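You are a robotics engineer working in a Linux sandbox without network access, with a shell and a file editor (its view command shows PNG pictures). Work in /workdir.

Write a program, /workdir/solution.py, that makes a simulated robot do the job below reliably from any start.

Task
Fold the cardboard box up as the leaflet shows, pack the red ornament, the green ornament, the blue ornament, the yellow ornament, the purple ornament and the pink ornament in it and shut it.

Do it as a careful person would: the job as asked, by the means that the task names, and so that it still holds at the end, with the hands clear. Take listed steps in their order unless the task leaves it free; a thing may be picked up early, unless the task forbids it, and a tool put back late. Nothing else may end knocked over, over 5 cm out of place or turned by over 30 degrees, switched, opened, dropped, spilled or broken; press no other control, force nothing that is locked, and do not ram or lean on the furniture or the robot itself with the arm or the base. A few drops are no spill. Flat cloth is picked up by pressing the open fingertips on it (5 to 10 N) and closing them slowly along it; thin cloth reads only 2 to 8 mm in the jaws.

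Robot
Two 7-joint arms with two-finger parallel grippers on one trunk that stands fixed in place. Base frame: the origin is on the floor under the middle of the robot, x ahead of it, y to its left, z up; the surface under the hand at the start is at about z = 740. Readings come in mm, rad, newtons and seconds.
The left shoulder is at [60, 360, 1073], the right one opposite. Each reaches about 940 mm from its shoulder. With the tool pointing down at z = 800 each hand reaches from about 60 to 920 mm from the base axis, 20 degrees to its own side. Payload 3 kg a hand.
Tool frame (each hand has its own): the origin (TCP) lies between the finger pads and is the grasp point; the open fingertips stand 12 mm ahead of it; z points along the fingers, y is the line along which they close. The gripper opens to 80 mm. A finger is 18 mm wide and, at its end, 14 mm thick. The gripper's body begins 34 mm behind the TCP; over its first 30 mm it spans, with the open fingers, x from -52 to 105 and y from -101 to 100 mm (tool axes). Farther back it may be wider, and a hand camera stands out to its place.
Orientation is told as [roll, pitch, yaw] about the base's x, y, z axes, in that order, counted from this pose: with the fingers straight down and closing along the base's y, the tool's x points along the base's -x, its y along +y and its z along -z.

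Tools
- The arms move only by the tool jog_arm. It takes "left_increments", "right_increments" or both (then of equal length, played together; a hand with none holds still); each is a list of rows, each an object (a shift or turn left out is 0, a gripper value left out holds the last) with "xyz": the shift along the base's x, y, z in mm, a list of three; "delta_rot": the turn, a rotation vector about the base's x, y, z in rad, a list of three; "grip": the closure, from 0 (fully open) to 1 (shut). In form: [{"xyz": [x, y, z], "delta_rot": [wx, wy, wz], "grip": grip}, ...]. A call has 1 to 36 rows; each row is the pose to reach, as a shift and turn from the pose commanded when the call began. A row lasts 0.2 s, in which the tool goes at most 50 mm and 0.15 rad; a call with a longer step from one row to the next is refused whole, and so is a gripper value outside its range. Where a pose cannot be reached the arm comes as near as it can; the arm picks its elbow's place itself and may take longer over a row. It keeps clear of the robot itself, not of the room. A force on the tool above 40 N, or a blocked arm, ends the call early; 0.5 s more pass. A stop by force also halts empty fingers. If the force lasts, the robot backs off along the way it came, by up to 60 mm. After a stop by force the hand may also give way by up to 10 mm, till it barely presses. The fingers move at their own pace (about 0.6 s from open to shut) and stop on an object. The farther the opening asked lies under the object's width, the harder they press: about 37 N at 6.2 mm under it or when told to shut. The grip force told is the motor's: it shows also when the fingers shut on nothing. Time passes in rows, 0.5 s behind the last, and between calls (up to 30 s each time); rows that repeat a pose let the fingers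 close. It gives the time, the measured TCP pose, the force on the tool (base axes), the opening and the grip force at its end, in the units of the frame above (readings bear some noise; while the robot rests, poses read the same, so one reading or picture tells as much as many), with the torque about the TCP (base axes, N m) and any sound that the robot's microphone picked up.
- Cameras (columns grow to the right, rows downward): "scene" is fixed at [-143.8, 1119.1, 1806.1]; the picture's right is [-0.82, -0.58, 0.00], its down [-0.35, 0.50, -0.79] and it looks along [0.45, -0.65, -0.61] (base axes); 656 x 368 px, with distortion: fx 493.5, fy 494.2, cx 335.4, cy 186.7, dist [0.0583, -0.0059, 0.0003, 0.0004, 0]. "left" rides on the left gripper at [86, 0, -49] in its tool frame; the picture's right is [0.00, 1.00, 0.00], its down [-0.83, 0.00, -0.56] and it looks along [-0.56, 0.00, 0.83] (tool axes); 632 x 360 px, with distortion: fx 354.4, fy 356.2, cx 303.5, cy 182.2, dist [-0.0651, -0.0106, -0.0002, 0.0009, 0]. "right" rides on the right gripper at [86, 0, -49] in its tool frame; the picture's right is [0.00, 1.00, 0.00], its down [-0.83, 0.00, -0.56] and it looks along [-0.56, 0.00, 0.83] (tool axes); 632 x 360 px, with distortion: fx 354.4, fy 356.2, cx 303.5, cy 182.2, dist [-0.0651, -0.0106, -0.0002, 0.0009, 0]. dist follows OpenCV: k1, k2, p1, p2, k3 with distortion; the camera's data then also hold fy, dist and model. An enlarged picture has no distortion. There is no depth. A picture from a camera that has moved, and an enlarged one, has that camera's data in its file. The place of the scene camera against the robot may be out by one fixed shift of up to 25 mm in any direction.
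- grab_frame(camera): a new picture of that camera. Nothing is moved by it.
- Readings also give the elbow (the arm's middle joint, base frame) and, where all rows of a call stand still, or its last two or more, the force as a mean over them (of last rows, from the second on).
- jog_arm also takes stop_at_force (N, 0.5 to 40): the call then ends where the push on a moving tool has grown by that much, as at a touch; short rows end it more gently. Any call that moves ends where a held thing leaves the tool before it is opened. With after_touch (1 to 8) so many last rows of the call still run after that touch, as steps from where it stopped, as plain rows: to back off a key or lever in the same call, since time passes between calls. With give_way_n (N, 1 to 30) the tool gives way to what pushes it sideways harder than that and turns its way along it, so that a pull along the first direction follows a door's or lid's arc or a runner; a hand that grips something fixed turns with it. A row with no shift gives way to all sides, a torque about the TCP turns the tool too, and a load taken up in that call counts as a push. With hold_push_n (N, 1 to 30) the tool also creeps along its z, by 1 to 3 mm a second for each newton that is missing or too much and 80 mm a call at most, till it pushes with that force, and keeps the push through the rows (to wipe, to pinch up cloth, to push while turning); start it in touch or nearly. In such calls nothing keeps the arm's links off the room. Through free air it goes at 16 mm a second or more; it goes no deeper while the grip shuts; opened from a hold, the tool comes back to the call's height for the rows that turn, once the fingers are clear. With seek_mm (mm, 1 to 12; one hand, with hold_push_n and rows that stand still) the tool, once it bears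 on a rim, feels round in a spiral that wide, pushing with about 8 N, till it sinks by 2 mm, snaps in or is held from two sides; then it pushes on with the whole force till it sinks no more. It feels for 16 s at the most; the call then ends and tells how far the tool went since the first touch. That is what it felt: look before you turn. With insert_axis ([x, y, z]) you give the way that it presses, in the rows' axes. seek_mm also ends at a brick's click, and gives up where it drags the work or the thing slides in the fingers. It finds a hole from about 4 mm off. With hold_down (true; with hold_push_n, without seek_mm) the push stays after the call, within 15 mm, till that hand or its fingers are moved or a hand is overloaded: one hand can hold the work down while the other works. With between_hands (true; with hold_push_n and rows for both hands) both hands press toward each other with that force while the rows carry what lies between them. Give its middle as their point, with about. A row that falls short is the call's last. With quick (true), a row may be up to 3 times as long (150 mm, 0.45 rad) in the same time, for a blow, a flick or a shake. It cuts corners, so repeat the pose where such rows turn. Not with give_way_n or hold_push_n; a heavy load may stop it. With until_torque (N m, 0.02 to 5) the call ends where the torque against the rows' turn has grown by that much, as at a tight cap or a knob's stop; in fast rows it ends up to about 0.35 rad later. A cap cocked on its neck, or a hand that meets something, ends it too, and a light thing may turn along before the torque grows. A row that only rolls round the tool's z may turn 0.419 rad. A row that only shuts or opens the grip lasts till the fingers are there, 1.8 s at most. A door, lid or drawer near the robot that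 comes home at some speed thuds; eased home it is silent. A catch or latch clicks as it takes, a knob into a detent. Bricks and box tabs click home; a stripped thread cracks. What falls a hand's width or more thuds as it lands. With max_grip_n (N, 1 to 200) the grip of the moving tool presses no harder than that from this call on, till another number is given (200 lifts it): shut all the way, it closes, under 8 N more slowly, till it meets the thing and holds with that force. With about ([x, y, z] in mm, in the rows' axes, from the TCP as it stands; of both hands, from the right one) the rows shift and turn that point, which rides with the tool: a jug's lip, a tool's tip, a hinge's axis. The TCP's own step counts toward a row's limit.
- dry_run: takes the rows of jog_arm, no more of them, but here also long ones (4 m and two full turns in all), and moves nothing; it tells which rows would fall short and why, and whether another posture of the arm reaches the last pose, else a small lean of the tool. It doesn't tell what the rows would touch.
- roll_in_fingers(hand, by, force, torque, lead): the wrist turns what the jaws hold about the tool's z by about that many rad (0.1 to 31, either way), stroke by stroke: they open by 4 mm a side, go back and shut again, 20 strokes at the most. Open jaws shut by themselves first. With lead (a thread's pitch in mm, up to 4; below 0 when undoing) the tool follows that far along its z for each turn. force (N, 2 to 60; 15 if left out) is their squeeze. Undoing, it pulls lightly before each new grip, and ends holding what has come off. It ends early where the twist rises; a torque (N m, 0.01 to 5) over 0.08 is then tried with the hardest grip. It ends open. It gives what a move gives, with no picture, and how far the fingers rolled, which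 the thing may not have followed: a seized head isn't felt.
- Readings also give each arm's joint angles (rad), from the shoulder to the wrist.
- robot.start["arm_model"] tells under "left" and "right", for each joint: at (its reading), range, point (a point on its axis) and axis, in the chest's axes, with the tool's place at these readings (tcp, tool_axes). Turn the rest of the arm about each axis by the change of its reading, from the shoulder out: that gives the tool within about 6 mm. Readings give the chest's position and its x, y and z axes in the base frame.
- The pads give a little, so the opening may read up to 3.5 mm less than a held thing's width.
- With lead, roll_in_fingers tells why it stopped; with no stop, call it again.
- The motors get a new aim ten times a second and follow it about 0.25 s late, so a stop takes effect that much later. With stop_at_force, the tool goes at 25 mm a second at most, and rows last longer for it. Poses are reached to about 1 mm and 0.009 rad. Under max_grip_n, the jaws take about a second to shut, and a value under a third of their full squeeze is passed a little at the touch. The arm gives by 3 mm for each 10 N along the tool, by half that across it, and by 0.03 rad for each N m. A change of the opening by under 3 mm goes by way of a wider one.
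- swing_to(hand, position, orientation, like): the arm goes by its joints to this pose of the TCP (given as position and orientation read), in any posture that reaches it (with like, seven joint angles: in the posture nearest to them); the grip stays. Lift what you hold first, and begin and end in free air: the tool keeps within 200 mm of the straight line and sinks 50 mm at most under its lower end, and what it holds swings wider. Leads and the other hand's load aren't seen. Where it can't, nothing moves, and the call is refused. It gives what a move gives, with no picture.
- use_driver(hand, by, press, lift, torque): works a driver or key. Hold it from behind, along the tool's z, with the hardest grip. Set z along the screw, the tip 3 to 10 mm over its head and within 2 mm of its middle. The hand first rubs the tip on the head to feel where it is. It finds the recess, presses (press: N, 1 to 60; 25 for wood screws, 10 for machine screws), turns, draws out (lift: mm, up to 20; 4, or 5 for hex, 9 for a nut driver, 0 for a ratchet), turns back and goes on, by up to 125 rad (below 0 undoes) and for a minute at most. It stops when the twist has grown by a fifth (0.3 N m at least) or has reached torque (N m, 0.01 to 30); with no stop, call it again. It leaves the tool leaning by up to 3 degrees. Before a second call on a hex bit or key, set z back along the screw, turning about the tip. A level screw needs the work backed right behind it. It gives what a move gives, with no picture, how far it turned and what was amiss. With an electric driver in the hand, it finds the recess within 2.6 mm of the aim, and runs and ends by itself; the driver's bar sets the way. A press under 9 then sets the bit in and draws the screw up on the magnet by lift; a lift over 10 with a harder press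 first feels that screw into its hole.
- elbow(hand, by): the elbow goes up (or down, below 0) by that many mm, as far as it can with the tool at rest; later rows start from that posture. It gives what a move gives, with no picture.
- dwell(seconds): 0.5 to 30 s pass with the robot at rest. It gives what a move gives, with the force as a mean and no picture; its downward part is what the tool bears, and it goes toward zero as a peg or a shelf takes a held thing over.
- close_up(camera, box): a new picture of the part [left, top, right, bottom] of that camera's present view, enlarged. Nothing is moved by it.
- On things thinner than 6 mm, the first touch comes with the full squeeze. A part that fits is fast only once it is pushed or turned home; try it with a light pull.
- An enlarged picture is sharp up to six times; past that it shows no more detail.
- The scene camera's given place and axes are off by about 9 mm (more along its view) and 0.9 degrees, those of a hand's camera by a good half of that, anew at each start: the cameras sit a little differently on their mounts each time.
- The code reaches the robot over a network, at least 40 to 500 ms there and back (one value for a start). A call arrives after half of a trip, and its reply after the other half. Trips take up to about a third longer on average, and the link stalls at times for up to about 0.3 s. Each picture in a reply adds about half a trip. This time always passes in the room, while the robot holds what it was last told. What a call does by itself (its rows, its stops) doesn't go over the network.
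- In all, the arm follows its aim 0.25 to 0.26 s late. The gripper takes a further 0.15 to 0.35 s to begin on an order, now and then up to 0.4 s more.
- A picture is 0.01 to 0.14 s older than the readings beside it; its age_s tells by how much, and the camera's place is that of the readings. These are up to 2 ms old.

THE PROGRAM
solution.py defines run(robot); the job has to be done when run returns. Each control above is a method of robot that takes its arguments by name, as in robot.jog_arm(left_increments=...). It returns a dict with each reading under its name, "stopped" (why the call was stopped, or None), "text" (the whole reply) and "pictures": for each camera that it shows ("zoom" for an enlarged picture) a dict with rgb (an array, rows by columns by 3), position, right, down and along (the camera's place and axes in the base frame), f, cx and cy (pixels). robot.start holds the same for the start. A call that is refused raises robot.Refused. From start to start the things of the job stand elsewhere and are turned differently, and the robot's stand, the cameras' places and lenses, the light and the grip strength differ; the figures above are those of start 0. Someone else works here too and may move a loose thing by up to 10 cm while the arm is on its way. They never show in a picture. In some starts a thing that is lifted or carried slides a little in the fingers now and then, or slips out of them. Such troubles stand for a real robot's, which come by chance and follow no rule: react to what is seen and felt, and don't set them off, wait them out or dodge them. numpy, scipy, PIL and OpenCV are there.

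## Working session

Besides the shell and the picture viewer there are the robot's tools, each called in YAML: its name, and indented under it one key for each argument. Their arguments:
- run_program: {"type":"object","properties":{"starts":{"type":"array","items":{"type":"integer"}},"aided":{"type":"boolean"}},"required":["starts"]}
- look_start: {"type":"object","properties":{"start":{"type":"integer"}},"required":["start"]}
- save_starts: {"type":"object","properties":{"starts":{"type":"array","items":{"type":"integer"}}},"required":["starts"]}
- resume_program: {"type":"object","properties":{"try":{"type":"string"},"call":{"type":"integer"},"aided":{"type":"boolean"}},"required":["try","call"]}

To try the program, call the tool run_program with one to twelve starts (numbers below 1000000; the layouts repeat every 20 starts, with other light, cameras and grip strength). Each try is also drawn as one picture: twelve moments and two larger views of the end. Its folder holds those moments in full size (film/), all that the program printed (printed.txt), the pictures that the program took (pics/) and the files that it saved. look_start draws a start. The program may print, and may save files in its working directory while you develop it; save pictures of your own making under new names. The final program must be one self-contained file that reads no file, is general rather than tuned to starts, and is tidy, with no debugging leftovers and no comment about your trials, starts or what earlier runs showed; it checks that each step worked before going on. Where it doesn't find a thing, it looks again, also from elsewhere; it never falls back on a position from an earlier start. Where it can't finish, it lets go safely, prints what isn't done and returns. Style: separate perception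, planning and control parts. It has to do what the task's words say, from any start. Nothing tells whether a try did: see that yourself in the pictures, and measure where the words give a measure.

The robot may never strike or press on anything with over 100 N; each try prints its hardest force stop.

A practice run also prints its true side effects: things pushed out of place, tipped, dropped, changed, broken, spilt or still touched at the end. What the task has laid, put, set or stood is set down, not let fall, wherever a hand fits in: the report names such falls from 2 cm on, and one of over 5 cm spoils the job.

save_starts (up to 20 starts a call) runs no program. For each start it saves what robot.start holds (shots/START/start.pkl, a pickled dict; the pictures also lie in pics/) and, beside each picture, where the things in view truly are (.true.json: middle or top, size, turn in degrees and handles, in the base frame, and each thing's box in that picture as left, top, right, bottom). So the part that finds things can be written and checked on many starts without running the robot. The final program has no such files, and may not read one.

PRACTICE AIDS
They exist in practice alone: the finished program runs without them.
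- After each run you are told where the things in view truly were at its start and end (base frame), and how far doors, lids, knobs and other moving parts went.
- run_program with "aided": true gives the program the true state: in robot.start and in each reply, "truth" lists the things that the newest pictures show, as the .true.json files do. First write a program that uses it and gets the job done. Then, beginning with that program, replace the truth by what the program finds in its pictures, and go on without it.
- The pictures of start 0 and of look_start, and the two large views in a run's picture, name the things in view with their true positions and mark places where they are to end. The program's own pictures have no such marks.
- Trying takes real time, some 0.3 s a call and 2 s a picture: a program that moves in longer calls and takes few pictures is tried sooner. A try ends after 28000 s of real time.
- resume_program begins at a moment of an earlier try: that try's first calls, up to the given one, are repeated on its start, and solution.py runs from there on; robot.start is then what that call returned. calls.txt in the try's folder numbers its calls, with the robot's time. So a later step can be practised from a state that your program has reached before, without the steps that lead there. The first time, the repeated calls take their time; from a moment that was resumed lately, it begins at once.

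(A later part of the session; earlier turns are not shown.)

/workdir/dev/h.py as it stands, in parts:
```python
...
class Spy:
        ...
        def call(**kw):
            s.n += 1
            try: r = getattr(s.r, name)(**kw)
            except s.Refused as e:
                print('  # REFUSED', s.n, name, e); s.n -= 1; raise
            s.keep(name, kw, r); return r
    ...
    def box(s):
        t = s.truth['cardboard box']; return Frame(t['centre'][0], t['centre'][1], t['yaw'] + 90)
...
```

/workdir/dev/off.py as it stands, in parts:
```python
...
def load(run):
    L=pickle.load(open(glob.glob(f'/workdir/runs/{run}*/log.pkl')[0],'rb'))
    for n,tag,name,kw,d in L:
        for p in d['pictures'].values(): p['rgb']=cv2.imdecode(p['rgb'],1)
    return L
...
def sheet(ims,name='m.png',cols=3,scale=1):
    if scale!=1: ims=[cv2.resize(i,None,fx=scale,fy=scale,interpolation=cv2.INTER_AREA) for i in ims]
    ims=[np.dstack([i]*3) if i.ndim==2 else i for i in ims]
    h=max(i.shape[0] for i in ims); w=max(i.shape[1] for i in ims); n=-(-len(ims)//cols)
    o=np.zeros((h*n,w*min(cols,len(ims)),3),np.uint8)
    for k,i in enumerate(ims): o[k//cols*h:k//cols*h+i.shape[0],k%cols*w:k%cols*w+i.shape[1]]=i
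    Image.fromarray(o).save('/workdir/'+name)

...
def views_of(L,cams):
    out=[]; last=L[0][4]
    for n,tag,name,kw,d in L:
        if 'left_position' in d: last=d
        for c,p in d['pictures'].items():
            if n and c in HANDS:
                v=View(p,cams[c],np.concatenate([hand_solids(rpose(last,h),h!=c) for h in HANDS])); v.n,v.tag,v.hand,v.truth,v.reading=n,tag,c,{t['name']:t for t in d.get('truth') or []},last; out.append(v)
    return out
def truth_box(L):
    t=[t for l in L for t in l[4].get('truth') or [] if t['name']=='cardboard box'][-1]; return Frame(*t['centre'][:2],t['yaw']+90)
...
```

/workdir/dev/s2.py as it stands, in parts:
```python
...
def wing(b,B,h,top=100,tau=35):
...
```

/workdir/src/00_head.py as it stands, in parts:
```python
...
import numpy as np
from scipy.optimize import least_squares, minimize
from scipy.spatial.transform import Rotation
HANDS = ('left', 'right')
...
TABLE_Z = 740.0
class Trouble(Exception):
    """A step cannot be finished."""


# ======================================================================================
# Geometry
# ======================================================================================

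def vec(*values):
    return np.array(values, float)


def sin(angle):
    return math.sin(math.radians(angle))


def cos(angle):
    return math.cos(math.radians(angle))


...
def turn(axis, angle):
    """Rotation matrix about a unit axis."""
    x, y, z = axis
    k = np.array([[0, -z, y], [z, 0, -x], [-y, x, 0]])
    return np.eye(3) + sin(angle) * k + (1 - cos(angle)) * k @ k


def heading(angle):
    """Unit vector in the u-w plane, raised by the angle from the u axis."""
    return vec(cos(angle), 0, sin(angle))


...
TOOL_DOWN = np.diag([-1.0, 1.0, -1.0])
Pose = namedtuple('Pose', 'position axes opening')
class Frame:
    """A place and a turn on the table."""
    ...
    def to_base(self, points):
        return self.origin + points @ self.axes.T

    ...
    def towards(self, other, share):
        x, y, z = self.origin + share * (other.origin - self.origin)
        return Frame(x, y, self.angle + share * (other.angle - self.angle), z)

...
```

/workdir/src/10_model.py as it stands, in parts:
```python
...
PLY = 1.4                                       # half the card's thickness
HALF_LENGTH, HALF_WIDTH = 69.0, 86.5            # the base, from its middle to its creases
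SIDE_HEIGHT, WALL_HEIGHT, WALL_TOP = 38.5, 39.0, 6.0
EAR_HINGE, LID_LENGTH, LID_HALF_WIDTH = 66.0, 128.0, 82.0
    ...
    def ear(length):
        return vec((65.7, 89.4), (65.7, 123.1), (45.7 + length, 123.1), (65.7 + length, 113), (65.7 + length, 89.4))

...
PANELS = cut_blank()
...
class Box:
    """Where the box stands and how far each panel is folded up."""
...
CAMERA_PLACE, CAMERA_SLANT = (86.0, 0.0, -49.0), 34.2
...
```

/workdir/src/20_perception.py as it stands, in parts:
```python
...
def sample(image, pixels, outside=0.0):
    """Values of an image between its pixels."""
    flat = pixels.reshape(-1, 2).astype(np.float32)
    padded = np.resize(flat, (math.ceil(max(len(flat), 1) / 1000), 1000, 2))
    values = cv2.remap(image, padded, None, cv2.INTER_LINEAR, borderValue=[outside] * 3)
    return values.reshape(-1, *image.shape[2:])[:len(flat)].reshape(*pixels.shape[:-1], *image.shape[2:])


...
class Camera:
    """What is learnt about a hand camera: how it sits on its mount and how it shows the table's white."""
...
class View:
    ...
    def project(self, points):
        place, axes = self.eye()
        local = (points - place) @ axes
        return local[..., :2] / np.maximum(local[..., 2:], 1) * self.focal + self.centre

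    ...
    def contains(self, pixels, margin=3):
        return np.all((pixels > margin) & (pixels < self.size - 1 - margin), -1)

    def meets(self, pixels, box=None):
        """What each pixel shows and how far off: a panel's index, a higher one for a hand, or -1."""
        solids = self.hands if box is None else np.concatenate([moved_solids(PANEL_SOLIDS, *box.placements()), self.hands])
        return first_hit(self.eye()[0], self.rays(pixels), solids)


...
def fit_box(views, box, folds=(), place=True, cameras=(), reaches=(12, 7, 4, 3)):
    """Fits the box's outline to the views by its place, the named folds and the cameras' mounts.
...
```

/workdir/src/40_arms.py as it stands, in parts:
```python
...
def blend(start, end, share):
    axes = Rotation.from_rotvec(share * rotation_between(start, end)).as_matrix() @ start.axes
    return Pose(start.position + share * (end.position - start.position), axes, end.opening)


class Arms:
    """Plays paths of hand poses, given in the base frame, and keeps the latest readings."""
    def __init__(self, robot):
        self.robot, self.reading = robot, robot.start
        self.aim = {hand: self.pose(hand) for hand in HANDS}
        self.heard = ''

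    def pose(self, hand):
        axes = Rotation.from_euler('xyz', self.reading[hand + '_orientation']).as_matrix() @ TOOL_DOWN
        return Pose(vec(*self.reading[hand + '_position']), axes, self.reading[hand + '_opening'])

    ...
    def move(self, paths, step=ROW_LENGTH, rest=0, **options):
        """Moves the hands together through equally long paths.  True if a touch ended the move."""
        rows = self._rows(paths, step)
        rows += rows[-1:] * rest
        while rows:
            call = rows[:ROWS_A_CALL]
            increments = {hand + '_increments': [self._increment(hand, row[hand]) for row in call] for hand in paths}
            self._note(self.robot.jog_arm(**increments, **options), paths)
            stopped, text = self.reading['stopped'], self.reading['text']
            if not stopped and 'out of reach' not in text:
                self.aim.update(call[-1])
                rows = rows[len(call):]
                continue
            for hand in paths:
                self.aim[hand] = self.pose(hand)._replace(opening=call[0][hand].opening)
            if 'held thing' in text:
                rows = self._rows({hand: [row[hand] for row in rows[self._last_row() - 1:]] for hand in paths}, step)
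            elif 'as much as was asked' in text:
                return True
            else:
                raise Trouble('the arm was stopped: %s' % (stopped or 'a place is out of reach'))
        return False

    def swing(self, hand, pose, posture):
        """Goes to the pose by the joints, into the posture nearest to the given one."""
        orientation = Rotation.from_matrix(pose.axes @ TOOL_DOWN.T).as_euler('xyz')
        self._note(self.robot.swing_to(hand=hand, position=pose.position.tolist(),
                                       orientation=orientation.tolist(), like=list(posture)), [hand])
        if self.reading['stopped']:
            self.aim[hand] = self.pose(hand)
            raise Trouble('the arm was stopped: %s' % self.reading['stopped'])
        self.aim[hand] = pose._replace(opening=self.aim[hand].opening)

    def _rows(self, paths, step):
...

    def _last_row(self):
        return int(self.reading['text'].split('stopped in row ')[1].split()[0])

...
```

```bash
cd /workdir && cat > /tmp/v.py <<'E'
import numpy as np
N={}; exec(open('/workdir/dev/off.py').read(),N)
D={}; exec(open('/workdir/dev/geo.py').read(),D); exec(open('/workdir/dev/st.py').read()+'\n'+open('/workdir/dev/s2.py').read(),D)
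B=D['B']
class Rec:
    def __init__(s): s.p={'left':[],'right':[]}; s.last={'left_opening':0,'right_opening':0}; s.cmd={'left':(np.zeros(3),),'right':(np.zeros(3),)}
    def play(s,paths,**k):
        for h,p in paths.items(): s.p[h]+=list(p)
    def go(s,h,p=None,R=None,g=None,**k): s.p[h].append((p,R,g))
D['rep2']=lambda *a:None; D['need']=lambda *a:None; D['A']=lambda *a:90
def cmp(tag,w,P,h='left'):
    P=N['mirrored'](h,[P])[0]; print('%-12s'%tag,'dp %.2f dR %.3f'%(np.linalg.norm(w[0]-P.position),np.abs(w[1]-P.axes).max()),'o',round(80*(1-w[2])) if w[2] is not None else None,P.opening)
def rec(f,*a,**k):
    b=Rec(); D[f](b,B,*a,**k); return b.p
g=lambda n:N[n]
p=rec('sides'); cmp('lift',p['left'][8],g('side_lift')(16,32.5)); cmp('liftR',p['right'][8],g('side_lift')(16,32.5),'right'); cmp('push',p['left'][23],g('side_push')(30)); cmp('push',p['right'][38],g('side_push')(150),'right')
for h in ('left','right'):
  for e in (1,-1):
    p=rec('ear',h,e)[h]; cmp('ear',p[3],g('ear_push')(e,-45),h); cmp('ear',p[9],g('ear_push')(e,160*3/14),h); cmp('ear',p[20],g('ear_push')(e,160),h)
p=rec('erect','right')['right']; cmp('erect',p[1],g('side_nudge')(104,22),'right')
p=rec('hold','left',88,58,D['yawR'](B,-90),0)['left']; cmp('hold',p[0],g('press_pose')(49.3)); print(p[0][0],g('press_pose')(49.3).position)
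cmp('strip',D['Wp'](B,-100,20,30,44,14),g('strip_pose')(-100,20,30,44,True)); print(D['K'](88,76,30),g('strip_point')(88,76,30))
p=rec('back_up'); cmp('tip',p['left'][1],g('pinch_pose')(tipped=16)); cmp('wl',p['right'][3],g('wing_lift')(0,0,25,16),'right'); cmp('wl',p['right'][15],g('wing_lift')(77,9,35),'right')
for h in ('left','right'):
    p=rec('wing',h)[h]; cmp('wing',p[0],g('wing_grip')(45,4,0,80,75,15,65),h); cmp('wing',p[19],g('wing_grip')(65,5,100,0),h)
p=rec('flap','left')['left']; cmp('flap',p[1],g('flap_grip')(45,15,80,19,15)); cmp('flap',p[21],g('flap_grip')(40,105,0))
cmp('lidpush',D['Apose'](B,60,3,0,0),g('lid_push')(60,3)); cmp('lidpush',D['Apose'](B,90,34,0,22),g('lid_push')(90,34,22)); cmp('straddle',D['Ac'](B,50,80),g('lid_straddle')(50,80))
cmp('wingpush',D['Bc'](B,50,80),g('wing_push')(50,80),'right'); cmp('fstop',D['stop_front'](B),g('front_stop')(),'right'); cmp('bstop',D['stop_back'](B),g('back_stop')())
cmp('fpush',D['pusher'](B,73,85),g('flap_push')(73,85),'right'); cmp('press',D['presser'](B,85),g('lid_press')(85),'right')
E
python3 /tmp/v.py
```

```text
lift         dp 0.00 dR 0.000 o 48 48
liftR        dp 0.00 dR 0.000 o 48 48
push         dp 0.00 dR 0.000 o 48 48
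push         dp 0.00 dR 0.000 o 48 48
ear          dp 0.77 dR 0.051 o 0 0.0
ear          dp 0.00 dR 0.000 o 0 0.0
ear          dp 2.12 dR 0.114 o 0 0.0
ear          dp 0.77 dR 0.051 o 0 0.0
ear          dp 0.00 dR 0.000 o 0 0.0
ear          dp 2.12 dR 0.114 o 0 0.0
ear          dp 0.77 dR 0.051 o 0 0.0
ear          dp 0.00 dR 0.000 o 0 0.0
ear          dp 2.12 dR 0.114 o 0 0.0
ear          dp 0.77 dR 0.051 o 0 0.0
ear          dp 0.00 dR 0.000 o 0 0.0
ear          dp 2.12 dR 0.114 o 0 0.0
erect        dp 0.00 dR 0.000 o 0 0.0
hold         dp 1.67 dR 0.278 o 80 80.0
[88.  58.  61.3] [88.  56.3 61.2]
strip        dp 0.00 dR 0.000 o 44 44
[-36.6  52.7] (np.float64(-36.56308264626156), np.float64(52.71507230100564))
tip          dp 0.00 dR 0.000 o 0 0.0
wl           dp 0.00 dR 0.000 o 0 0.0
wl           dp 0.00 dR 0.000 o 0 0.0
0
wing         dp 0.00 dR 0.000 o 80 80
wing         dp 0.00 dR 0.000 o 0 0
0
wing         dp 0.00 dR 0.000 o 80 80
wing         dp 0.00 dR 0.000 o 0 0
0
flap         dp 0.00 dR 0.000 o 80 80
flap         dp 0.00 dR 0.000 o 0 0
lidpush      dp 0.00 dR 0.000 o 80 80.0
lidpush      dp 0.00 dR 0.000 o 80 80.0
straddle     dp 0.00 dR 0.000 o 80 80.0
wingpush     dp 2.00 dR 0.000 o 0 0.0
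fstop        dp 0.00 dR 0.000 o 80 80.0
bstop        dp 0.00 dR 0.000 o 80 80.0
fpush        dp 0.00 dR 0.000 o 80 80.0
press        dp 0.00 dR 0.000 o 80 80.0
```

```bash
cd /workdir && cat > src/22_room.py <<'E'


def bare_table(views, box, xs, ys):
    """Which cells of a grid show nothing but the table or the blank."""
    cells = np.stack([*np.meshgrid(xs, ys, indexing='ij'), np.full((len(xs), len(ys)), TABLE_Z)], -1)
    seen, taken = np.zeros(cells.shape[:2], bool), np.zeros(cells.shape[:2], bool)
    blank = np.zeros(cells.shape[:2], np.uint8)
    for panel in PANELS.values():
        corners = box.frame.to_base(np.pad(panel.outline, ((0, 0), (0, 1))))
        places = (corners[:, :2] - (xs[0], ys[0])) / (xs[1] - xs[0])
        cv2.fillConvexPoly(blank, places[:, ::-1].round().astype(np.int32), 1)
    blank = cv2.dilate(blank, np.ones((7, 7), np.uint8)) > 0
    for view in views:
        pixels = view.project(cells)
        shown = view.contains(pixels, 8) & ~blank
        shown[shown] = view.meets(pixels[shown])[0] < 0
        tint, light = sample(cv2.GaussianBlur(view.tint, (0, 0), 1), pixels), sample(view.light, pixels)
        beside = shown & (cv2.dilate(blank.astype(np.uint8), np.ones((9, 9), np.uint8)) > 0)
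        line = cv2.morphologyEx(light, cv2.MORPH_BLACKHAT, np.ones((5, 5), np.uint8)) > 0.15
        odd = np.abs(tint - np.median(tint[beside])) > 0.05
        taken |= shown & (odd | line | (light < np.median(light[beside]) - 1.0))
        seen |= shown
    taken = cv2.morphologyEx(taken.astype(np.uint8), cv2.MORPH_OPEN, np.ones((2, 2), np.uint8), anchor=(0, 0)) > 0
    return blank | seen & ~taken
E
cat > /tmp/c.py <<'E'
exec(open('/workdir/dev/off.py').read())
ims=[]
for s in range(10):
    L=load(f'061_start{s}'); cams={h:Camera() for h in HANDS}; vs=views_of(L,cams); T=truth_box(L)
    b,f=fit_box(vs[:1],Box(T)); b,f2=fit_box(vs[:5],b,cameras=list(cams.values()))
    xs=b.frame.origin[0]+np.arange(-260,420,2.); ys=b.frame.origin[1]+np.arange(-220,221,2.)
    t=time.time(); A=bare_table(vs[1:3],b,xs,ys); Bt=bare_table(vs[:5],b,xs,ys); print(time.time()-t)
    ims.append(np.dstack([A*255,Bt*255,Bt*255]).astype(np.uint8)[::-1,::-1])
sheet(ims,cols=5,scale=1.3)
E
python3 /tmp/c.py | head -2
```

```text
0.17424321174621582
0.10529136657714844
```

View /workdir/m.png

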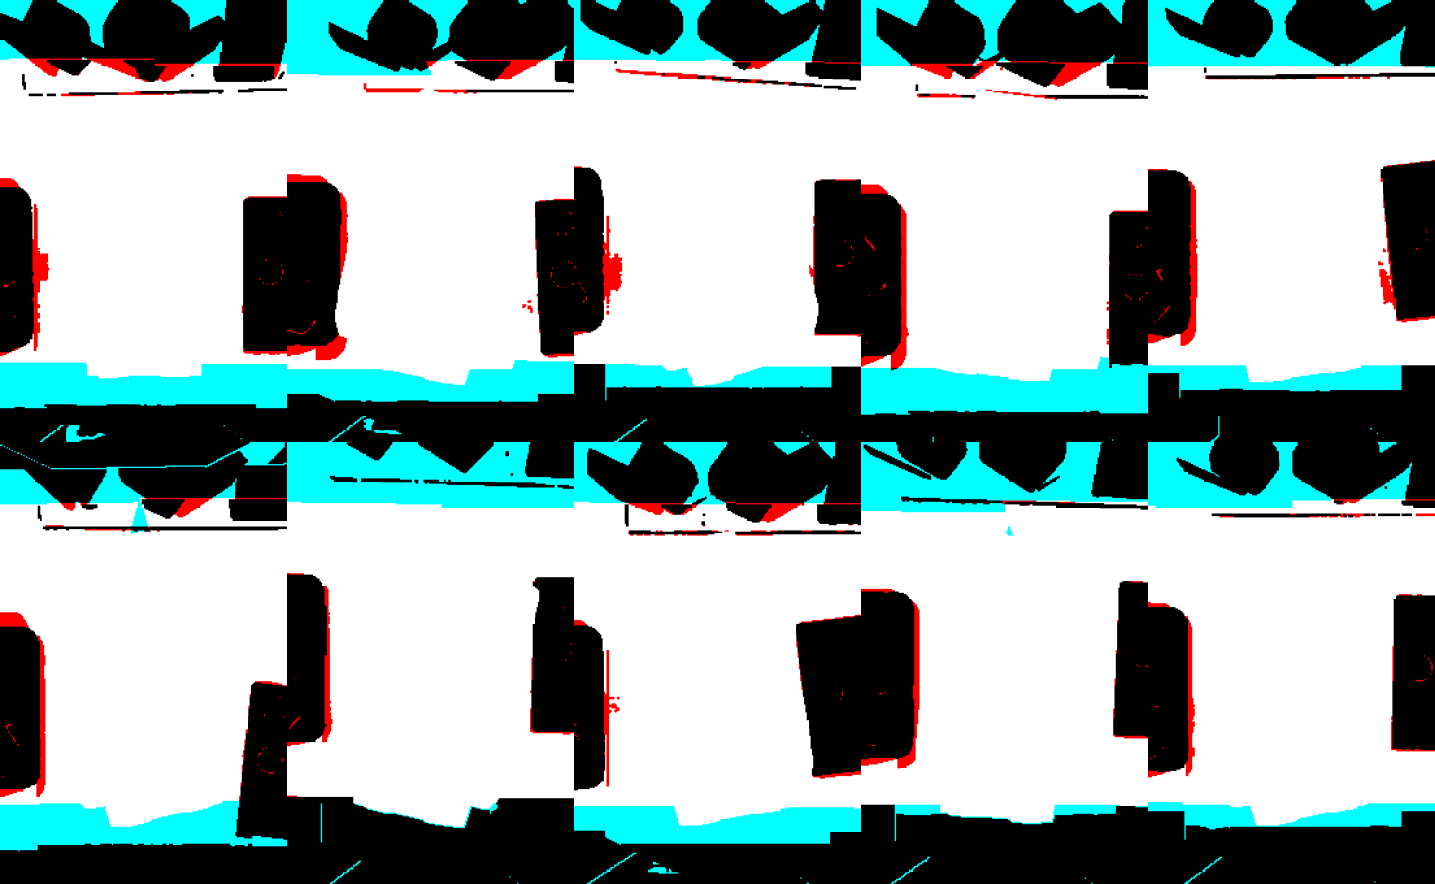

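```bash
cd /workdir && cat > src/22_room.py <<'E'


def taken_cells(views, box):
    """A 2 mm grid round the flat blank, and which of its cells don't show bare table or the blank."""
    xs, ys = box.frame.origin[0] + np.arange(-260, 420, 2.0), box.frame.origin[1] + np.arange(-220, 221, 2.0)
    cells = np.stack(np.broadcast_arrays(xs[:, None], ys, TABLE_Z), -1)
    blank = np.zeros(cells.shape[:2], np.uint8)
    for panel in PANELS.values():
        corners = box.frame.to_base(np.pad(panel.outline, ((0, 0), (0, 1))))
        cv2.fillConvexPoly(blank, np.int32((corners[:, 1::-1] - (ys[0], xs[0])) / 2 + 0.5), 1)
    blank, near_blank = (ndimage.maximum_filter(blank, size) > 0 for size in (5, 15))
    seen, taken = np.zeros_like(blank), np.zeros_like(blank)
    for view in views:
        pixels = view.project(cells)
        shown = view.contains(pixels, 8) & ~blank
        shown[shown] = view.meets(pixels[shown])[0] < 0
        tint, light = sample(cv2.GaussianBlur(view.tint, (0, 0), 1), pixels), sample(view.light, pixels)
        table = shown & near_blank
        taken |= shown & ((np.abs(tint - np.median(tint[table])) > 0.05) | (light < np.median(light[table]) - 1)
                          | (ndimage.grey_closing(light, 5) - light > 0.15))
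        seen |= shown
    return xs, ys, ~blank & (~seen | ndimage.binary_opening(taken, np.ones((2, 2))))


def free_span(places, taken, inside):
    return places[taken & (places < inside)].max(initial=places[0]), places[taken & (places > inside)].min(initial=places[-1])


def free_length(views, box):
    """The x of the table's near edge and of whatever stands beyond the blank."""
    xs, ys, taken = taken_cells(views, box)
    rows = ndimage.maximum_filter1d(taken[:, np.abs(ys - box.frame.origin[1]) < 130], 3, axis=0).mean(1) > 0.2
    return free_span(xs, rows, box.frame.origin[0])


def free_width(views, box, x):
    """The y of the things to the right and to the left of the blank, around that x."""
    xs, ys, taken = taken_cells(views, box)
    return free_span(ys, taken[np.abs(xs - x) < 60].mean(0) > 0.15, box.frame.origin[1])
E
sed -i 's/^from scipy.optimize import least_squares, minimize/from scipy import ndimage/' src/00_head.py
cat > /tmp/c.py <<'E'
exec(open('/workdir/dev/off.py').read())
for s in range(10):
    L=load(f'061_start{s}'); cams={h:Camera() for h in HANDS}; vs=views_of(L,cams); T=truth_box(L)
    b,f=fit_box(vs[:1],Box(T),cameras=[cams['left']],reaches=(14,10,7,4)); b,f2=fit_box(vs[:5],b,cameras=list(cams.values()))
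    n,fa=free_length(vs[:5],b); x=min(max(500,n+170),fa-277); r,l=free_width(vs[1:3],b,x)
    print(s,'%.2f'%f,vec(n,fa,fa-n,x,r,l,l-r,(l+r)/2),b.frame.origin)
E
python3 /tmp/c.py
```

```text
0 1.00 [312.88 782.88 470.   500.   -12.87 311.13 324.   149.13] [512.88 139.13 740.  ]
1 1.00 [263.36 735.36 472.   458.36 -43.02 260.98 304.   108.98] [457.36 118.98 740.  ]
2 1.00 [213.28 677.28 464.   400.28 -12.63 313.37 326.   150.37] [387.28 135.37 740.  ]
3 0.97 [314.28 790.28 476.   500.   -10.3  311.7  322.   150.7 ] [524.28 149.7  740.  ]
4 1.00 [213.2  689.2  476.   412.2    8.58 312.58 304.   160.58] [391.2  154.58 740.  ]
5 1.00 [413.33 893.33 480.   583.33  -3.38 312.62 316.   154.62] [609.33 150.62 740.  ]
6 0.99 [253.3  741.3  488.   464.3   -7.15 310.85 318.   151.85] [387.3  146.85 740.  ]
7 1.00 [262.58 734.58 472.   457.58   5.13 311.13 306.   158.13] [458.58 135.13 740.  ]
8 1.00 [262.52 732.52 470.   455.52 -49.41 260.59 310.   105.59] [412.52 118.59 740.  ]
9 1.00 [261.01 735.01 474.   458.01  -3.44 314.56 318.   155.56] [431.01 150.56 740.  ]
```

```bash
cd /workdir && cat > src/30_planning.py <<'E'


# ======================================================================================
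# Planning: hand paths in the box frame.  They are laid out for the left hand; mirrored()
# gives the right hand's.
# ======================================================================================

OPEN, SHUT = 80.0, 0.0
TIP, HALF_FINGER, FINGER = 12.0, 9.0, 14.0      # fingertip ahead of the TCP, half width, thickness
MIRROR = np.diag([1.0, -1.0, 1.0])


def mirrored(hand, path):
    if hand == 'left':
        return list(path)
    return [Pose(MIRROR @ p.position, MIRROR @ p.axes @ MIRROR, p.opening) for p in path]


def upright(yaw=-90.0, lean=0.0, pitch=0.0):
    """Tool axes with the fingers down; the wrist leans to the left and pitches to the front."""
    return turn(V, -pitch) @ turn(U, -lean) @ turn(W, yaw) @ TOOL_DOWN


def touching(at, axes, opening, point=(0, 0, 0)):
    """The pose that brings a point of the tool to a place."""
    return Pose(vec(*at) - axes @ vec(*point), axes, opening)


def shifted(pose, u=0.0, v=0.0, w=0.0, opening=None):
    return Pose(pose.position + vec(u, v, w), pose.axes, pose.opening if opening is None else opening)


# ---- Looking

def watch_pose(u=20.0, v=125.0, w=235.0):
    """Above and beside the box, with the hand camera looking across it."""
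    return Pose(vec(u, v, w), upright(), OPEN)


def survey_pose(eye, aim):
    """Puts the hand camera at the eye, looking ahead and down at the aim's u."""
    pitch = math.degrees(math.atan2(aim - eye[0], eye[2])) - CAMERA_SLANT
    return touching(eye, upright(0, 0, pitch), OPEN, CAMERA_PLACE)


# ---- Where to work

def folding_place(near, far):
    """The x for the flat blank: all of it on the table, and well within both arms' reach."""
    return min(max(500, near + 170), far - 277)


def lane_middle(y, right, left):
    """The y that leaves the fingers room on both sides of the blank."""
    margin = min(160, (left - right) / 2)
    return min(max(y, right + margin), left - margin)


def closing_place(near, far):
    """The x for the box once its front wall is up."""
    return min(max(490, near + 90), far - 277)


def slide_frames(start, goal):
    """Squares the box up in its lane, then moves it along."""
    squared = Frame(start.origin[0], goal.origin[1], goal.angle)
    frames = []
    for a, b in ((start, squared), (squared, goal)):
        count = math.ceil(max(np.linalg.norm(b.origin - a.origin) / 8, abs(b.angle - a.angle) / 2.5))
        frames += [a.towards(b, (k + 1) / count) for k in range(count)]
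    return frames


# ---- Holding

def drag_pose():
    """Open fingertips on the base."""
    return touching((10, 0, 2 * PLY), upright(), OPEN, (0, 0, TIP))


def press_pose():
    """Open fingertips on the base and the flat lid, out of the other hand's way."""
    return Pose(vec(88, 58, 16), upright(lean=8), OPEN)


def pinch_pose(w=27.0, opening=SHUT, tipped=0.0):
    """Jaws across the double front wall; the box may be tipped up about its front edge."""
    tip, edge = turn(V, -tipped), vec(-70, 0, 0)
    return Pose(edge + tip @ (vec(-66, 58, w) - edge), tip @ upright(), opening)


# ---- The sides

def side_pose(v, w, lean=0.0):
    return touching((0, v, w), upright(lean=lean), 48, (-HALF_FINGER, 0, TIP))


def side_landing():
    return side_pose(129.5, 0, -8)


def side_lift_path():
    """The finger's face squeezes against the edge of the side, which rises with it."""
    def lifted(angle):
        radius = np.interp(angle, [12, 16, 25, 30], [31.5, 32.5, 32.5, 34.5])
        height = (radius + (SIDE_HEIGHT - radius) * max(0, 1 - angle / 40)) * sin(angle)
        return side_pose(HALF_WIDTH + radius * cos(angle), height, -8 * max(0, 1 - angle / 60))

    return ([side_pose(v, 0, -8) for v in (127, 124, 121, 118, 118, 118)]
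            + [lifted(a) for a in (4, 8, 12, 12, 16, 20, 25, 25, *range(30, 71, 5))]
            + [side_pose(102, 46), side_pose(115, 46), side_pose(128, 50)])


def side_push(angle):
    """The fingertip on the outer face of the side."""
    if angle < 90:
        return side_pose(HALF_WIDTH + SIDE_HEIGHT * cos(angle) + PLY * sin(angle),
                         max(1, PLY + SIDE_HEIGHT * sin(angle) - 11))
    return side_pose(HALF_WIDTH + 28 * cos(angle) + PLY * sin(angle), PLY + 28 * sin(angle) - PLY * cos(angle))


def side_crease_paths(rest):
    """Folds the side, which rests at that angle, far over, so that it springs back upright."""
    start = min(rest, 70)
    come = [shifted(side_push(start), v=8, w=w) for w in (45, 25, 10, 0)]
    over = [side_push(a) for a in (*np.arange(start, 150, 8), 150, 150, 157, 157, 164, 164, 170)]
    return come + over, [side_push(a) for a in np.linspace(150, 65, 7)] + [side_pose(106, 70)]


def side_nudge_paths():
    """Sets a side upright again that its front ear has dragged outward."""
    def at(v, w):
        return touching((-45, v, w), upright(), SHUT, (-HALF_FINGER, 0, TIP))

    return [at(108, 60), at(108, 22), at(98, 22), at(90, 22), at(86.5, 22)], [at(100, 22), at(100, 70)]


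# ---- The ears

def ear_push(end, angle, w=13.0):
    """Shut fingers on the outer face of the front (end -1) or back (end 1) ear."""
    if angle < 0:
        at, face = vec(end * 96, 89.4 - 47 * sin(angle), w), 1
    else:
        if angle <= 90:
            radius, face = np.interp(angle, [0, 30, 55, 90], [32, 36, 42, 38.6]), 1
        else:
            radius, face = np.interp(angle, [90, 110, 160], [20.6, 19.5, 28]), -1
        at = (vec(end * EAR_HINGE, 88, w) + radius * vec(end * cos(angle), -sin(angle), 0)
              + PLY * vec(end * sin(angle), cos(angle), 0))
    away = vec(end * max(sin(angle), 0), max(cos(angle), 0), 0)
    axes = Rotation.from_rotvec(np.cross(W, away) * math.radians(10)).as_matrix() @ upright()
    return touching(at, axes, SHUT, (-HALF_FINGER * face, -end * FINGER, TIP))


def ear_paths(end):
    """Folds the ear far in, so that it springs back square; then the way off it."""
    come = [ear_push(end, -45, w) for w in (70, 30, 18, 13)]
    over = [ear_push(end, a) for a in (-30, -15, *np.linspace(0, 160, 15))]
    return come + over, [ear_push(end, a) for a in np.linspace(145, 75, 4)] + [ear_push(end, 75, 70)]


# ---- The front wall and the inner wall that is rolled over it

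def strip_pose(u, w, pitch, opening=44.0, outside=False):
    """The tip of the rear finger, by its outer face or its pad, at the front strip."""
    point = (0, opening / 2 + FINGER * outside, TIP)
    return touching((u, 12, w), upright(pitch=pitch), opening, point)


def strip_edge(angle, radius, pitch=-3.0):
    return strip_pose(-HALF_LENGTH - radius * cos(angle), radius * sin(angle), pitch, outside=True)


def strip_face(wall, bend, radius, pitch=30.0, outside=False):
    """On the outer face of the inner wall, which is bent so far from the front wall."""
    top = min(max(bend - 11, bend / 2), 85)
    point = (vec(-HALF_LENGTH, 0, PLY) + WALL_HEIGHT * heading(180 - wall) + WALL_TOP * heading(180 - wall - top)
             + radius * heading(180 - wall - bend) + PLY * heading(270 - wall - bend))
    return strip_pose(point[0], point[2], pitch, outside=outside)


def strip_leave_path():
    return [strip_pose(-135, 72, 0, outside=True), strip_pose(-170, 72, 0, outside=True)]


def wall_raise_path():
    """Goes under the lifted strip and pushes it upright."""
    return ([strip_pose(-165, w, 2, outside=True) for w in (72, 35, 20, 12)]
            + [strip_edge(a, 78, a / 2) for a in range(8, 61, 6)]
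            + [strip_face(wall, 10, 32, outside=True) for wall in (65, 75, 84)])


def roll_paths():
    """Bends the inner wall over the ears; then shuts the jaws on it, which brings its tabs over the slots."""
    bend = ([strip_face(*at, outside=True) for at in ((90, 18, 32), (91, 30, 32), (91, 30, 32), (91, 45, 34),
                                                      (91, 58, 38), (91, 58, 38))]
            + [strip_face(*at) for at in ((91, 64, 29), (91, 68, 30), (91, 68, 30), (88, 76, 30), (88, 84, 30), (88, 92, 30),
                                          (88, 92, 30), (88, 98, 30), (88, 104, 30), (88, 104, 30), (88, 113, 30, 27),
                                          (88, 122, 30, 23))])
    down = [strip_pose(-41, 24, 12, 38), strip_pose(-45, 19, 0, 30), strip_pose(-45, 19, 0, 30)]
    return bend, down


def latch_pose(u=-66.0, w=12.0, pitch=0.0, opening=SHUT):
    return strip_pose(u, w, pitch, opening)


# ---- The back wall, the wings and the flap

def lid_point(wall, lid, along, inward=0.0):
    """A point of the lid's middle line for these angles of the back wall and the lid."""
    return (vec(HALF_LENGTH, 0, PLY) + WALL_HEIGHT * heading(wall)
            + along * heading(wall + lid) + inward * heading(wall + lid + 90))


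def wing_lift(wall, lid, lean=25.0, tipped=0.0):
    """Slanted fingers under the edge of the flat wing."""
    edge = vec(-70, 0, 0)
    at = edge + turn(V, -tipped) @ (lid_point(wall, lid, 90, -PLY) + 113 * V - edge)
    return touching(at, upright(lean=lean), SHUT, (-HALF_FINGER, -FINGER, -TIP))


def back_wall_paths():
    """The holder tips the box, the lifter reaches under the lid; pairs of their paths, then the lifter's own two."""
    under = wing_lift(0, 0, tipped=16)
    tipping = [pinch_pose(), pinch_pose(tipped=16)], [shifted(under, v=35, w=30), shifted(under, v=35, w=-14)]
    reach = [shifted(under, v=v, w=-14) for v in (24, 12, 0)] + [shifted(under, w=-7), under, under]
    tips, walls = np.linspace(14, 0, 6), np.linspace(5, 35, 6)
    lowering = ([pinch_pose(tipped=16)] * len(reach) + [pinch_pose(tipped=t) for t in tips],
                reach + [wing_lift(a, min(0.6 * a, 9), tipped=t) for t, a in zip(tips, walls)])
    up = [wing_lift(a, 9, np.interp(a, [35, 60], [25, 35])) for a in range(42, 91, 7)] + [wing_lift(91, 14, 35)]
    off = shifted(wing_lift(42, 0), v=40)
    down = [wing_lift(*at, 35) for at in ((80, 8), (70, 5), (60, 2), (50, 0), (42, 0))] + [off, shifted(off, w=70)]
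    return tipping, lowering, up, down


def wing_grip(wall, lid, wing, opening, radius=22.0, inward=0.0, facing=None):
    """Jaws on the wing, coming slantwise from its front end."""
    angle = wall + lid if facing is None else facing
    along = heading(angle)
    out = V * cos(wing) + heading(angle + 90) * sin(wing)
    z, x = -along * cos(35) - out * sin(35), out * cos(35) - along * sin(35)
    at = lid_point(wall, lid, 98, inward) + LID_HALF_WIDTH * V + radius * out
    return Pose(at, np.stack([x, np.cross(z, x), z], 1), opening)


def wing_paths(top=100.0):
    """Grips the wing; folds it; lets it spring back in the jaws and leaves it."""
    rest = 0.52 * top
    grip = [wing_grip(45, 4, 0, OPEN, 75, 15, 65), wing_grip(45, 4, 0, OPEN, 22, 15, 65), wing_grip(65, 5, 0, OPEN, 22, 30),
            wing_grip(65, 5, 0, OPEN, 22, 30), wing_grip(65, 5, 0, 48, 22, 20), wing_grip(65, 5, 0, 20, 22, 6),
            wing_grip(65, 5, 0, SHUT)]
    fold = [wing_grip(65, 5, a, SHUT) for a in np.linspace(7, top, 14)]
    leave = ([wing_grip(wall, 5, a, SHUT) for wall, a in zip(np.linspace(62, 46, 6), np.linspace(top - 8, rest, 6))]
             + [wing_grip(46, 5, rest, 20)] * 3 + [wing_grip(46, 5, rest, 20, 70)])
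    return grip, fold, leave


def flap_grip(wall, flap, opening, radius=19.0, inward=0.0, v=45.0):
    """Jaws on the flap, coming from its free edge."""
    angle = wall + 5 + flap
    at = lid_point(wall, 5, LID_LENGTH) + radius * heading(angle) + inward * heading(angle + 90) + v * V
    return Pose(at, upright(pitch=angle - 90), opening)


def flap_paths(top=105.0):
    """Grips the flap; folds it; lets it spring back in the jaws and leaves it."""
    rest = 0.52 * top
    grip = [flap_grip(45, 15, OPEN, 75, 15, 75), flap_grip(45, 15, OPEN, 19, 15), flap_grip(55, 7, OPEN, 19, 25),
            flap_grip(62, 0, OPEN, 19, 30), flap_grip(62, 0, OPEN, 19, 30), flap_grip(62, 0, 48, 19, 20),
            flap_grip(62, 0, 20, 19, 6), flap_grip(62, 0, SHUT)]
    fold = [flap_grip(np.interp(a, [0, 40, top], [62, 60, 40]), a, SHUT) for a in np.linspace(7, top, 15)]
    leave = ([flap_grip(44, a, SHUT) for a in np.linspace(top - 8, rest, 6)]
             + [flap_grip(44, rest, 20)] * 3 + [flap_grip(44, rest, 20, 70)])
    return grip, fold, leave


# ---- Shutting the lid

def flap_point(wall, lid, direction, radius):
    """A point on the outer face of the flap, which points that way."""
    return lid_point(wall, lid, LID_LENGTH) + radius * heading(direction) + PLY * heading(direction - 90)


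def lid_push(wall, lid, lean=0.0, pitch=0.0, v=35.0, radius=9.0):
    """The inner finger on the flap's root, where its push bears down on the box."""
    at = flap_point(wall, lid, min(wall + lid + 60, 180 + pitch), radius) + v * V
    return touching(at, upright(-180, lean, pitch), OPEN, (-HALF_FINGER, OPEN / 2, TIP))


def lid_straddle(lid, v):
    """As lid_push, with the outer finger beside the left wing at v."""
    lean, pitch, radius = (np.interp(lid, [38, 74], span) for span in ((25, 21), (0, 12), (9, 2)))
    return lid_push(90, lid, lean, pitch, v - OPEN * cos(lean), radius)


def wing_push(lid, v):
    """Shut fingers beside the wing."""
    axes = upright(lean=20, pitch=np.interp(lid, [38, 74], [-20, 12]))
    return touching(lid_point(90, lid, 97, 17) + v * V, axes, SHUT, (-HALF_FINGER, 0, TIP))


def front_stop():
    return touching((-HALF_LENGTH - PLY, 0, 25), upright(0, 0, 20), OPEN, (-HALF_FINGER, 0, TIP))


def back_stop():
    return touching((HALF_LENGTH + PLY, 0, 35), upright(-180, 0, -12), OPEN, (-HALF_FINGER, 0, TIP))


def flap_push(lid, flap):
    return touching(flap_point(90, lid, 90 + lid + flap, 16), upright(0, 0, 12), OPEN, (-HALF_FINGER, 0, TIP))


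def lid_press(lid):
    return touching(lid_point(90, lid, 116, -PLY), upright(0, 0, 12), OPEN, (HALF_FINGER, 0, TIP))
E
python3 - <<'E'
s=open('/workdir/src/40_arms.py').read()
old=s[s.index("            for hand in paths:\n                self.aim[hand] = self.pose(hand)._replace(opening=call[0]"):s.index("        return False\n")]
new='''            if 'as much as was asked' in text:
                for hand in paths:
                    self._stopped_on_way(hand, call[-1][hand])
                return True
            for hand in paths:
                self.aim[hand] = self.pose(hand)._replace(opening=call[0][hand].opening)
            if 'held thing' not in text:
                raise Mishap('the arm was stopped: %s' % (stopped or 'a place is out of reach'))
            self.lost = True
            rows = self._rows({hand: [row[hand] for row in rows[self._last_row() - 1:]] for hand in paths}, step)
'''
s=s.replace(old,new)
s=s.replace("        self.heard = ''\n","        self.heard, self.lost = '', False\n")
s=s.replace("raise Trouble('the arm was stopped: %s' % self.reading","raise Mishap('the arm was stopped: %s' % self.reading")
s=s.replace('''    def _last_row(self):''','''    def _stopped_on_way(self, hand, goal):
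        aim = self.aim[hand]
        way = goal.position - aim.position
        self.aim[hand] = blend(aim, goal, (self.pose(hand).position - aim.position) @ way / max(way @ way, 1e-9))

    def _last_row(self):''')
open('/workdir/src/40_arms.py','w').write(s)
s=open('/workdir/src/00_head.py').read()
s=s.replace('''    """A step cannot be finished."""
''','''    """A step cannot be finished."""


class Mishap(Trouble):
    """A try at a step went wrong; the step may be tried again."""
''')
open('/workdir/src/00_head.py','w').write(s)
E
cat > dev/d2.py <<'E'
def main(robot):
    A=Arms(robot); P=Pose(vec(500,275,975),upright(),OPEN); Q=mirrored('right',[Pose(vec(500,100,975),upright(),OPEN)])[0]
    A.move({'left':[P],'right':[Q]})
    A.swing('left',P,(0,0,0,2.3,0,.8,-1.5)); print('swing',A.pose('left').position-P.position,A.reading['left_joint angles'])
    def rel(d): 
        r=robot.jog_arm(left_increments=[{'xyz':(vec(*d)*k/3).tolist()} for k in (1,2,3)]); return vec(*r['left_position'])-P.position
    for k in range(8):
        a=rel((12,12,12)); robot.jog_arm(right_increments=[{'xyz':[0,0,5*(-1)**k]}]); b=rel((-12,-12,-12)); print(a-12,b)
    A.reading=robot.log[-1][4]; A.aim['left']=A.pose('left')
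    A.swing('left',P,(0,0,0,2.3,0,.8,-1.5)); print('swing',A.pose('left').position-P.position)
    for k in range(3):
        a=rel((12,12,12)); b=rel((-12,-12,-12)); print(a-12,b)
E
./mk2 dev/d2.py
```

```text
(no output)
```

run_program:
  starts: [9]
  aided: true

```text
start 9: the program ran to its end; ended at 45 s after 33 calls; force stops 0; side effects: none; picture: runs/062_start9/film.png
truly, at the start (base frame, mm): cardboard box middle [432.0, 150.0, 741.0], turned -78.0 degrees; red ornament middle [419.0, -43.0, 754.0], turned -91.0 degrees; cardboard box inside top [433.0, 150.0, 743.0], turned -78.0 degrees; green ornament middle [418.0, -119.0, 754.0], turned -74.0 degrees; blue ornament middle [495.0, -44.0, 754.0], turned -57.0 degrees; yellow ornament middle [494.0, -120.0, 754.0], turned -40.0 degrees; purple ornament middle [571.0, -45.0, 754.0], turned -23.0 degrees; pink ornament middle [570.0, -121.0, 754.0], turned -6.0 degrees; cardboard box back wall middle [519.0, 168.0, 741.0], turned to -0.0 degrees (shut 90.0, open 0.0); blue t-shirt middle [427.0, -310.0, 766.0]; folded red t-shirt middle [663.0, -272.0, 770.0], turned -89.0 degrees; cardboard box lid middle [600.0, 185.0, 741.0], turned to 0.0 degrees (shut 90.0, open 0.0); folded red t-shirt middle [657.0, -268.0, 750.0], turned -91.0 degrees; cardboard box left back ear middle [496.0, 271.0, 741.0], turned to 0.0 degrees (shut 90.0, open 0.0); grey tray middle [418.0, -310.0, 760.0], turned 90.0 degrees; cardboard box left lid wing middle [583.0, 280.0, 741.0], turned to 0.0 degrees (shut 90.0, open 0.0)
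truly, at the end (base frame, mm): cardboard box middle [432.0, 150.0, 741.0], turned -78.0 degrees; red ornament middle [419.0, -43.0, 754.0], turned -91.0 degrees; cardboard box inside top [433.0, 150.0, 743.0], turned -78.0 degrees; green ornament middle [418.0, -119.0, 754.0], turned -74.0 degrees; blue ornament middle [495.0, -44.0, 754.0], turned -57.0 degrees; yellow ornament middle [494.0, -120.0, 754.0], turned -40.0 degrees; purple ornament middle [571.0, -45.0, 754.0], turned -23.0 degrees; pink ornament middle [570.0, -121.0, 754.0], turned -6.0 degrees; drying board middle [495.0, -82.0, 743.0], turned -91.0 degrees; cardboard box left back ear middle [496.0, 271.0, 741.0], turned to 0.0 degrees (shut 90.0, open 0.0); cardboard box left lid wing middle [583.0, 280.0, 741.0], turned to 0.0 degrees (shut 90.0, open 0.0); cardboard box left side middle [410.0, 254.0, 741.0], turned to 0.0 degrees (shut 90.0, open 0.0); cardboard box back wall middle [519.0, 168.0, 741.0], turned to -0.0 degrees (shut 90.0, open 0.0); green t-shirt middle [451.0, 434.0, 766.0]; cardboard box lid middle [600.0, 185.0, 741.0], turned to 0.0 degrees (shut 90.0, open 0.0); cardboard box right side middle [453.0, 46.0, 741.0], turned to 0.0 degrees (shut 90.0, open 0.0)
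truly, parts that move: cardboard box back wall turns from 90 (shut) to 0 (open) degrees: -0 at the start, -0 to -0 on the way, -0 at the end; cardboard box lid turns from 90 (shut) to 0 (open) degrees: 0 at the start, 0 to 0 on the way, 0 at the end; cardboard box left back ear turns from 90 (shut) to 0 (open) degrees: 0 at the start, 0 to 0 on the way, 0 at the end; cardboard box left lid wing turns from 90 (shut) to 0 (open) degrees: 0 at the start, 0 to 0 on the way, 0 at the end; cardboard box left side turns from 90 (shut) to 0 (open) degrees: 0 at the start, 0 to 0 on the way, 0 at the end; cardboard box right side turns from 90 (shut) to 0 (open) degrees: 0 at the start, 0 to 0 on the way, 0 at the end
swing [-0.2 -0.1 -0.2] [0.255, -0.157, -0.065, 2.522, -0.012, 0.778, -1.372]
[ 0.4 -1.1  0.5] [-1.3  0.1  0.7]
[-0.3  0.7 -0.4] [-0.1  0.4  0.8]
[ 0.3 -0.2 -0.6] [ 0.6  1.  -0.1]
[0.3 0.5 0. ] [-1.  -0.8 -0.3]
[-0.6 -1.1  0.3] [ 0.2  0.6 -0.1]
[ 0.8  1.  -1.5] [ 0.3 -0.6 -0.7]
[ 0.6  0.8 -0.6] [ 0.7 -0.2 -0.7]
[-0.4  0.   0.6] [ 0.4 -0.7  1.7]
swing [-0.2  0.   0.3]
[ 0.5  0.1 -0.6] [ 0.8 -0.5 -0.6]
[-1.2  0.4  0. ] [-0.3  1.   0. ]
[1.5 0.5 0. ] [-0.8  0.3 -0.5]
```

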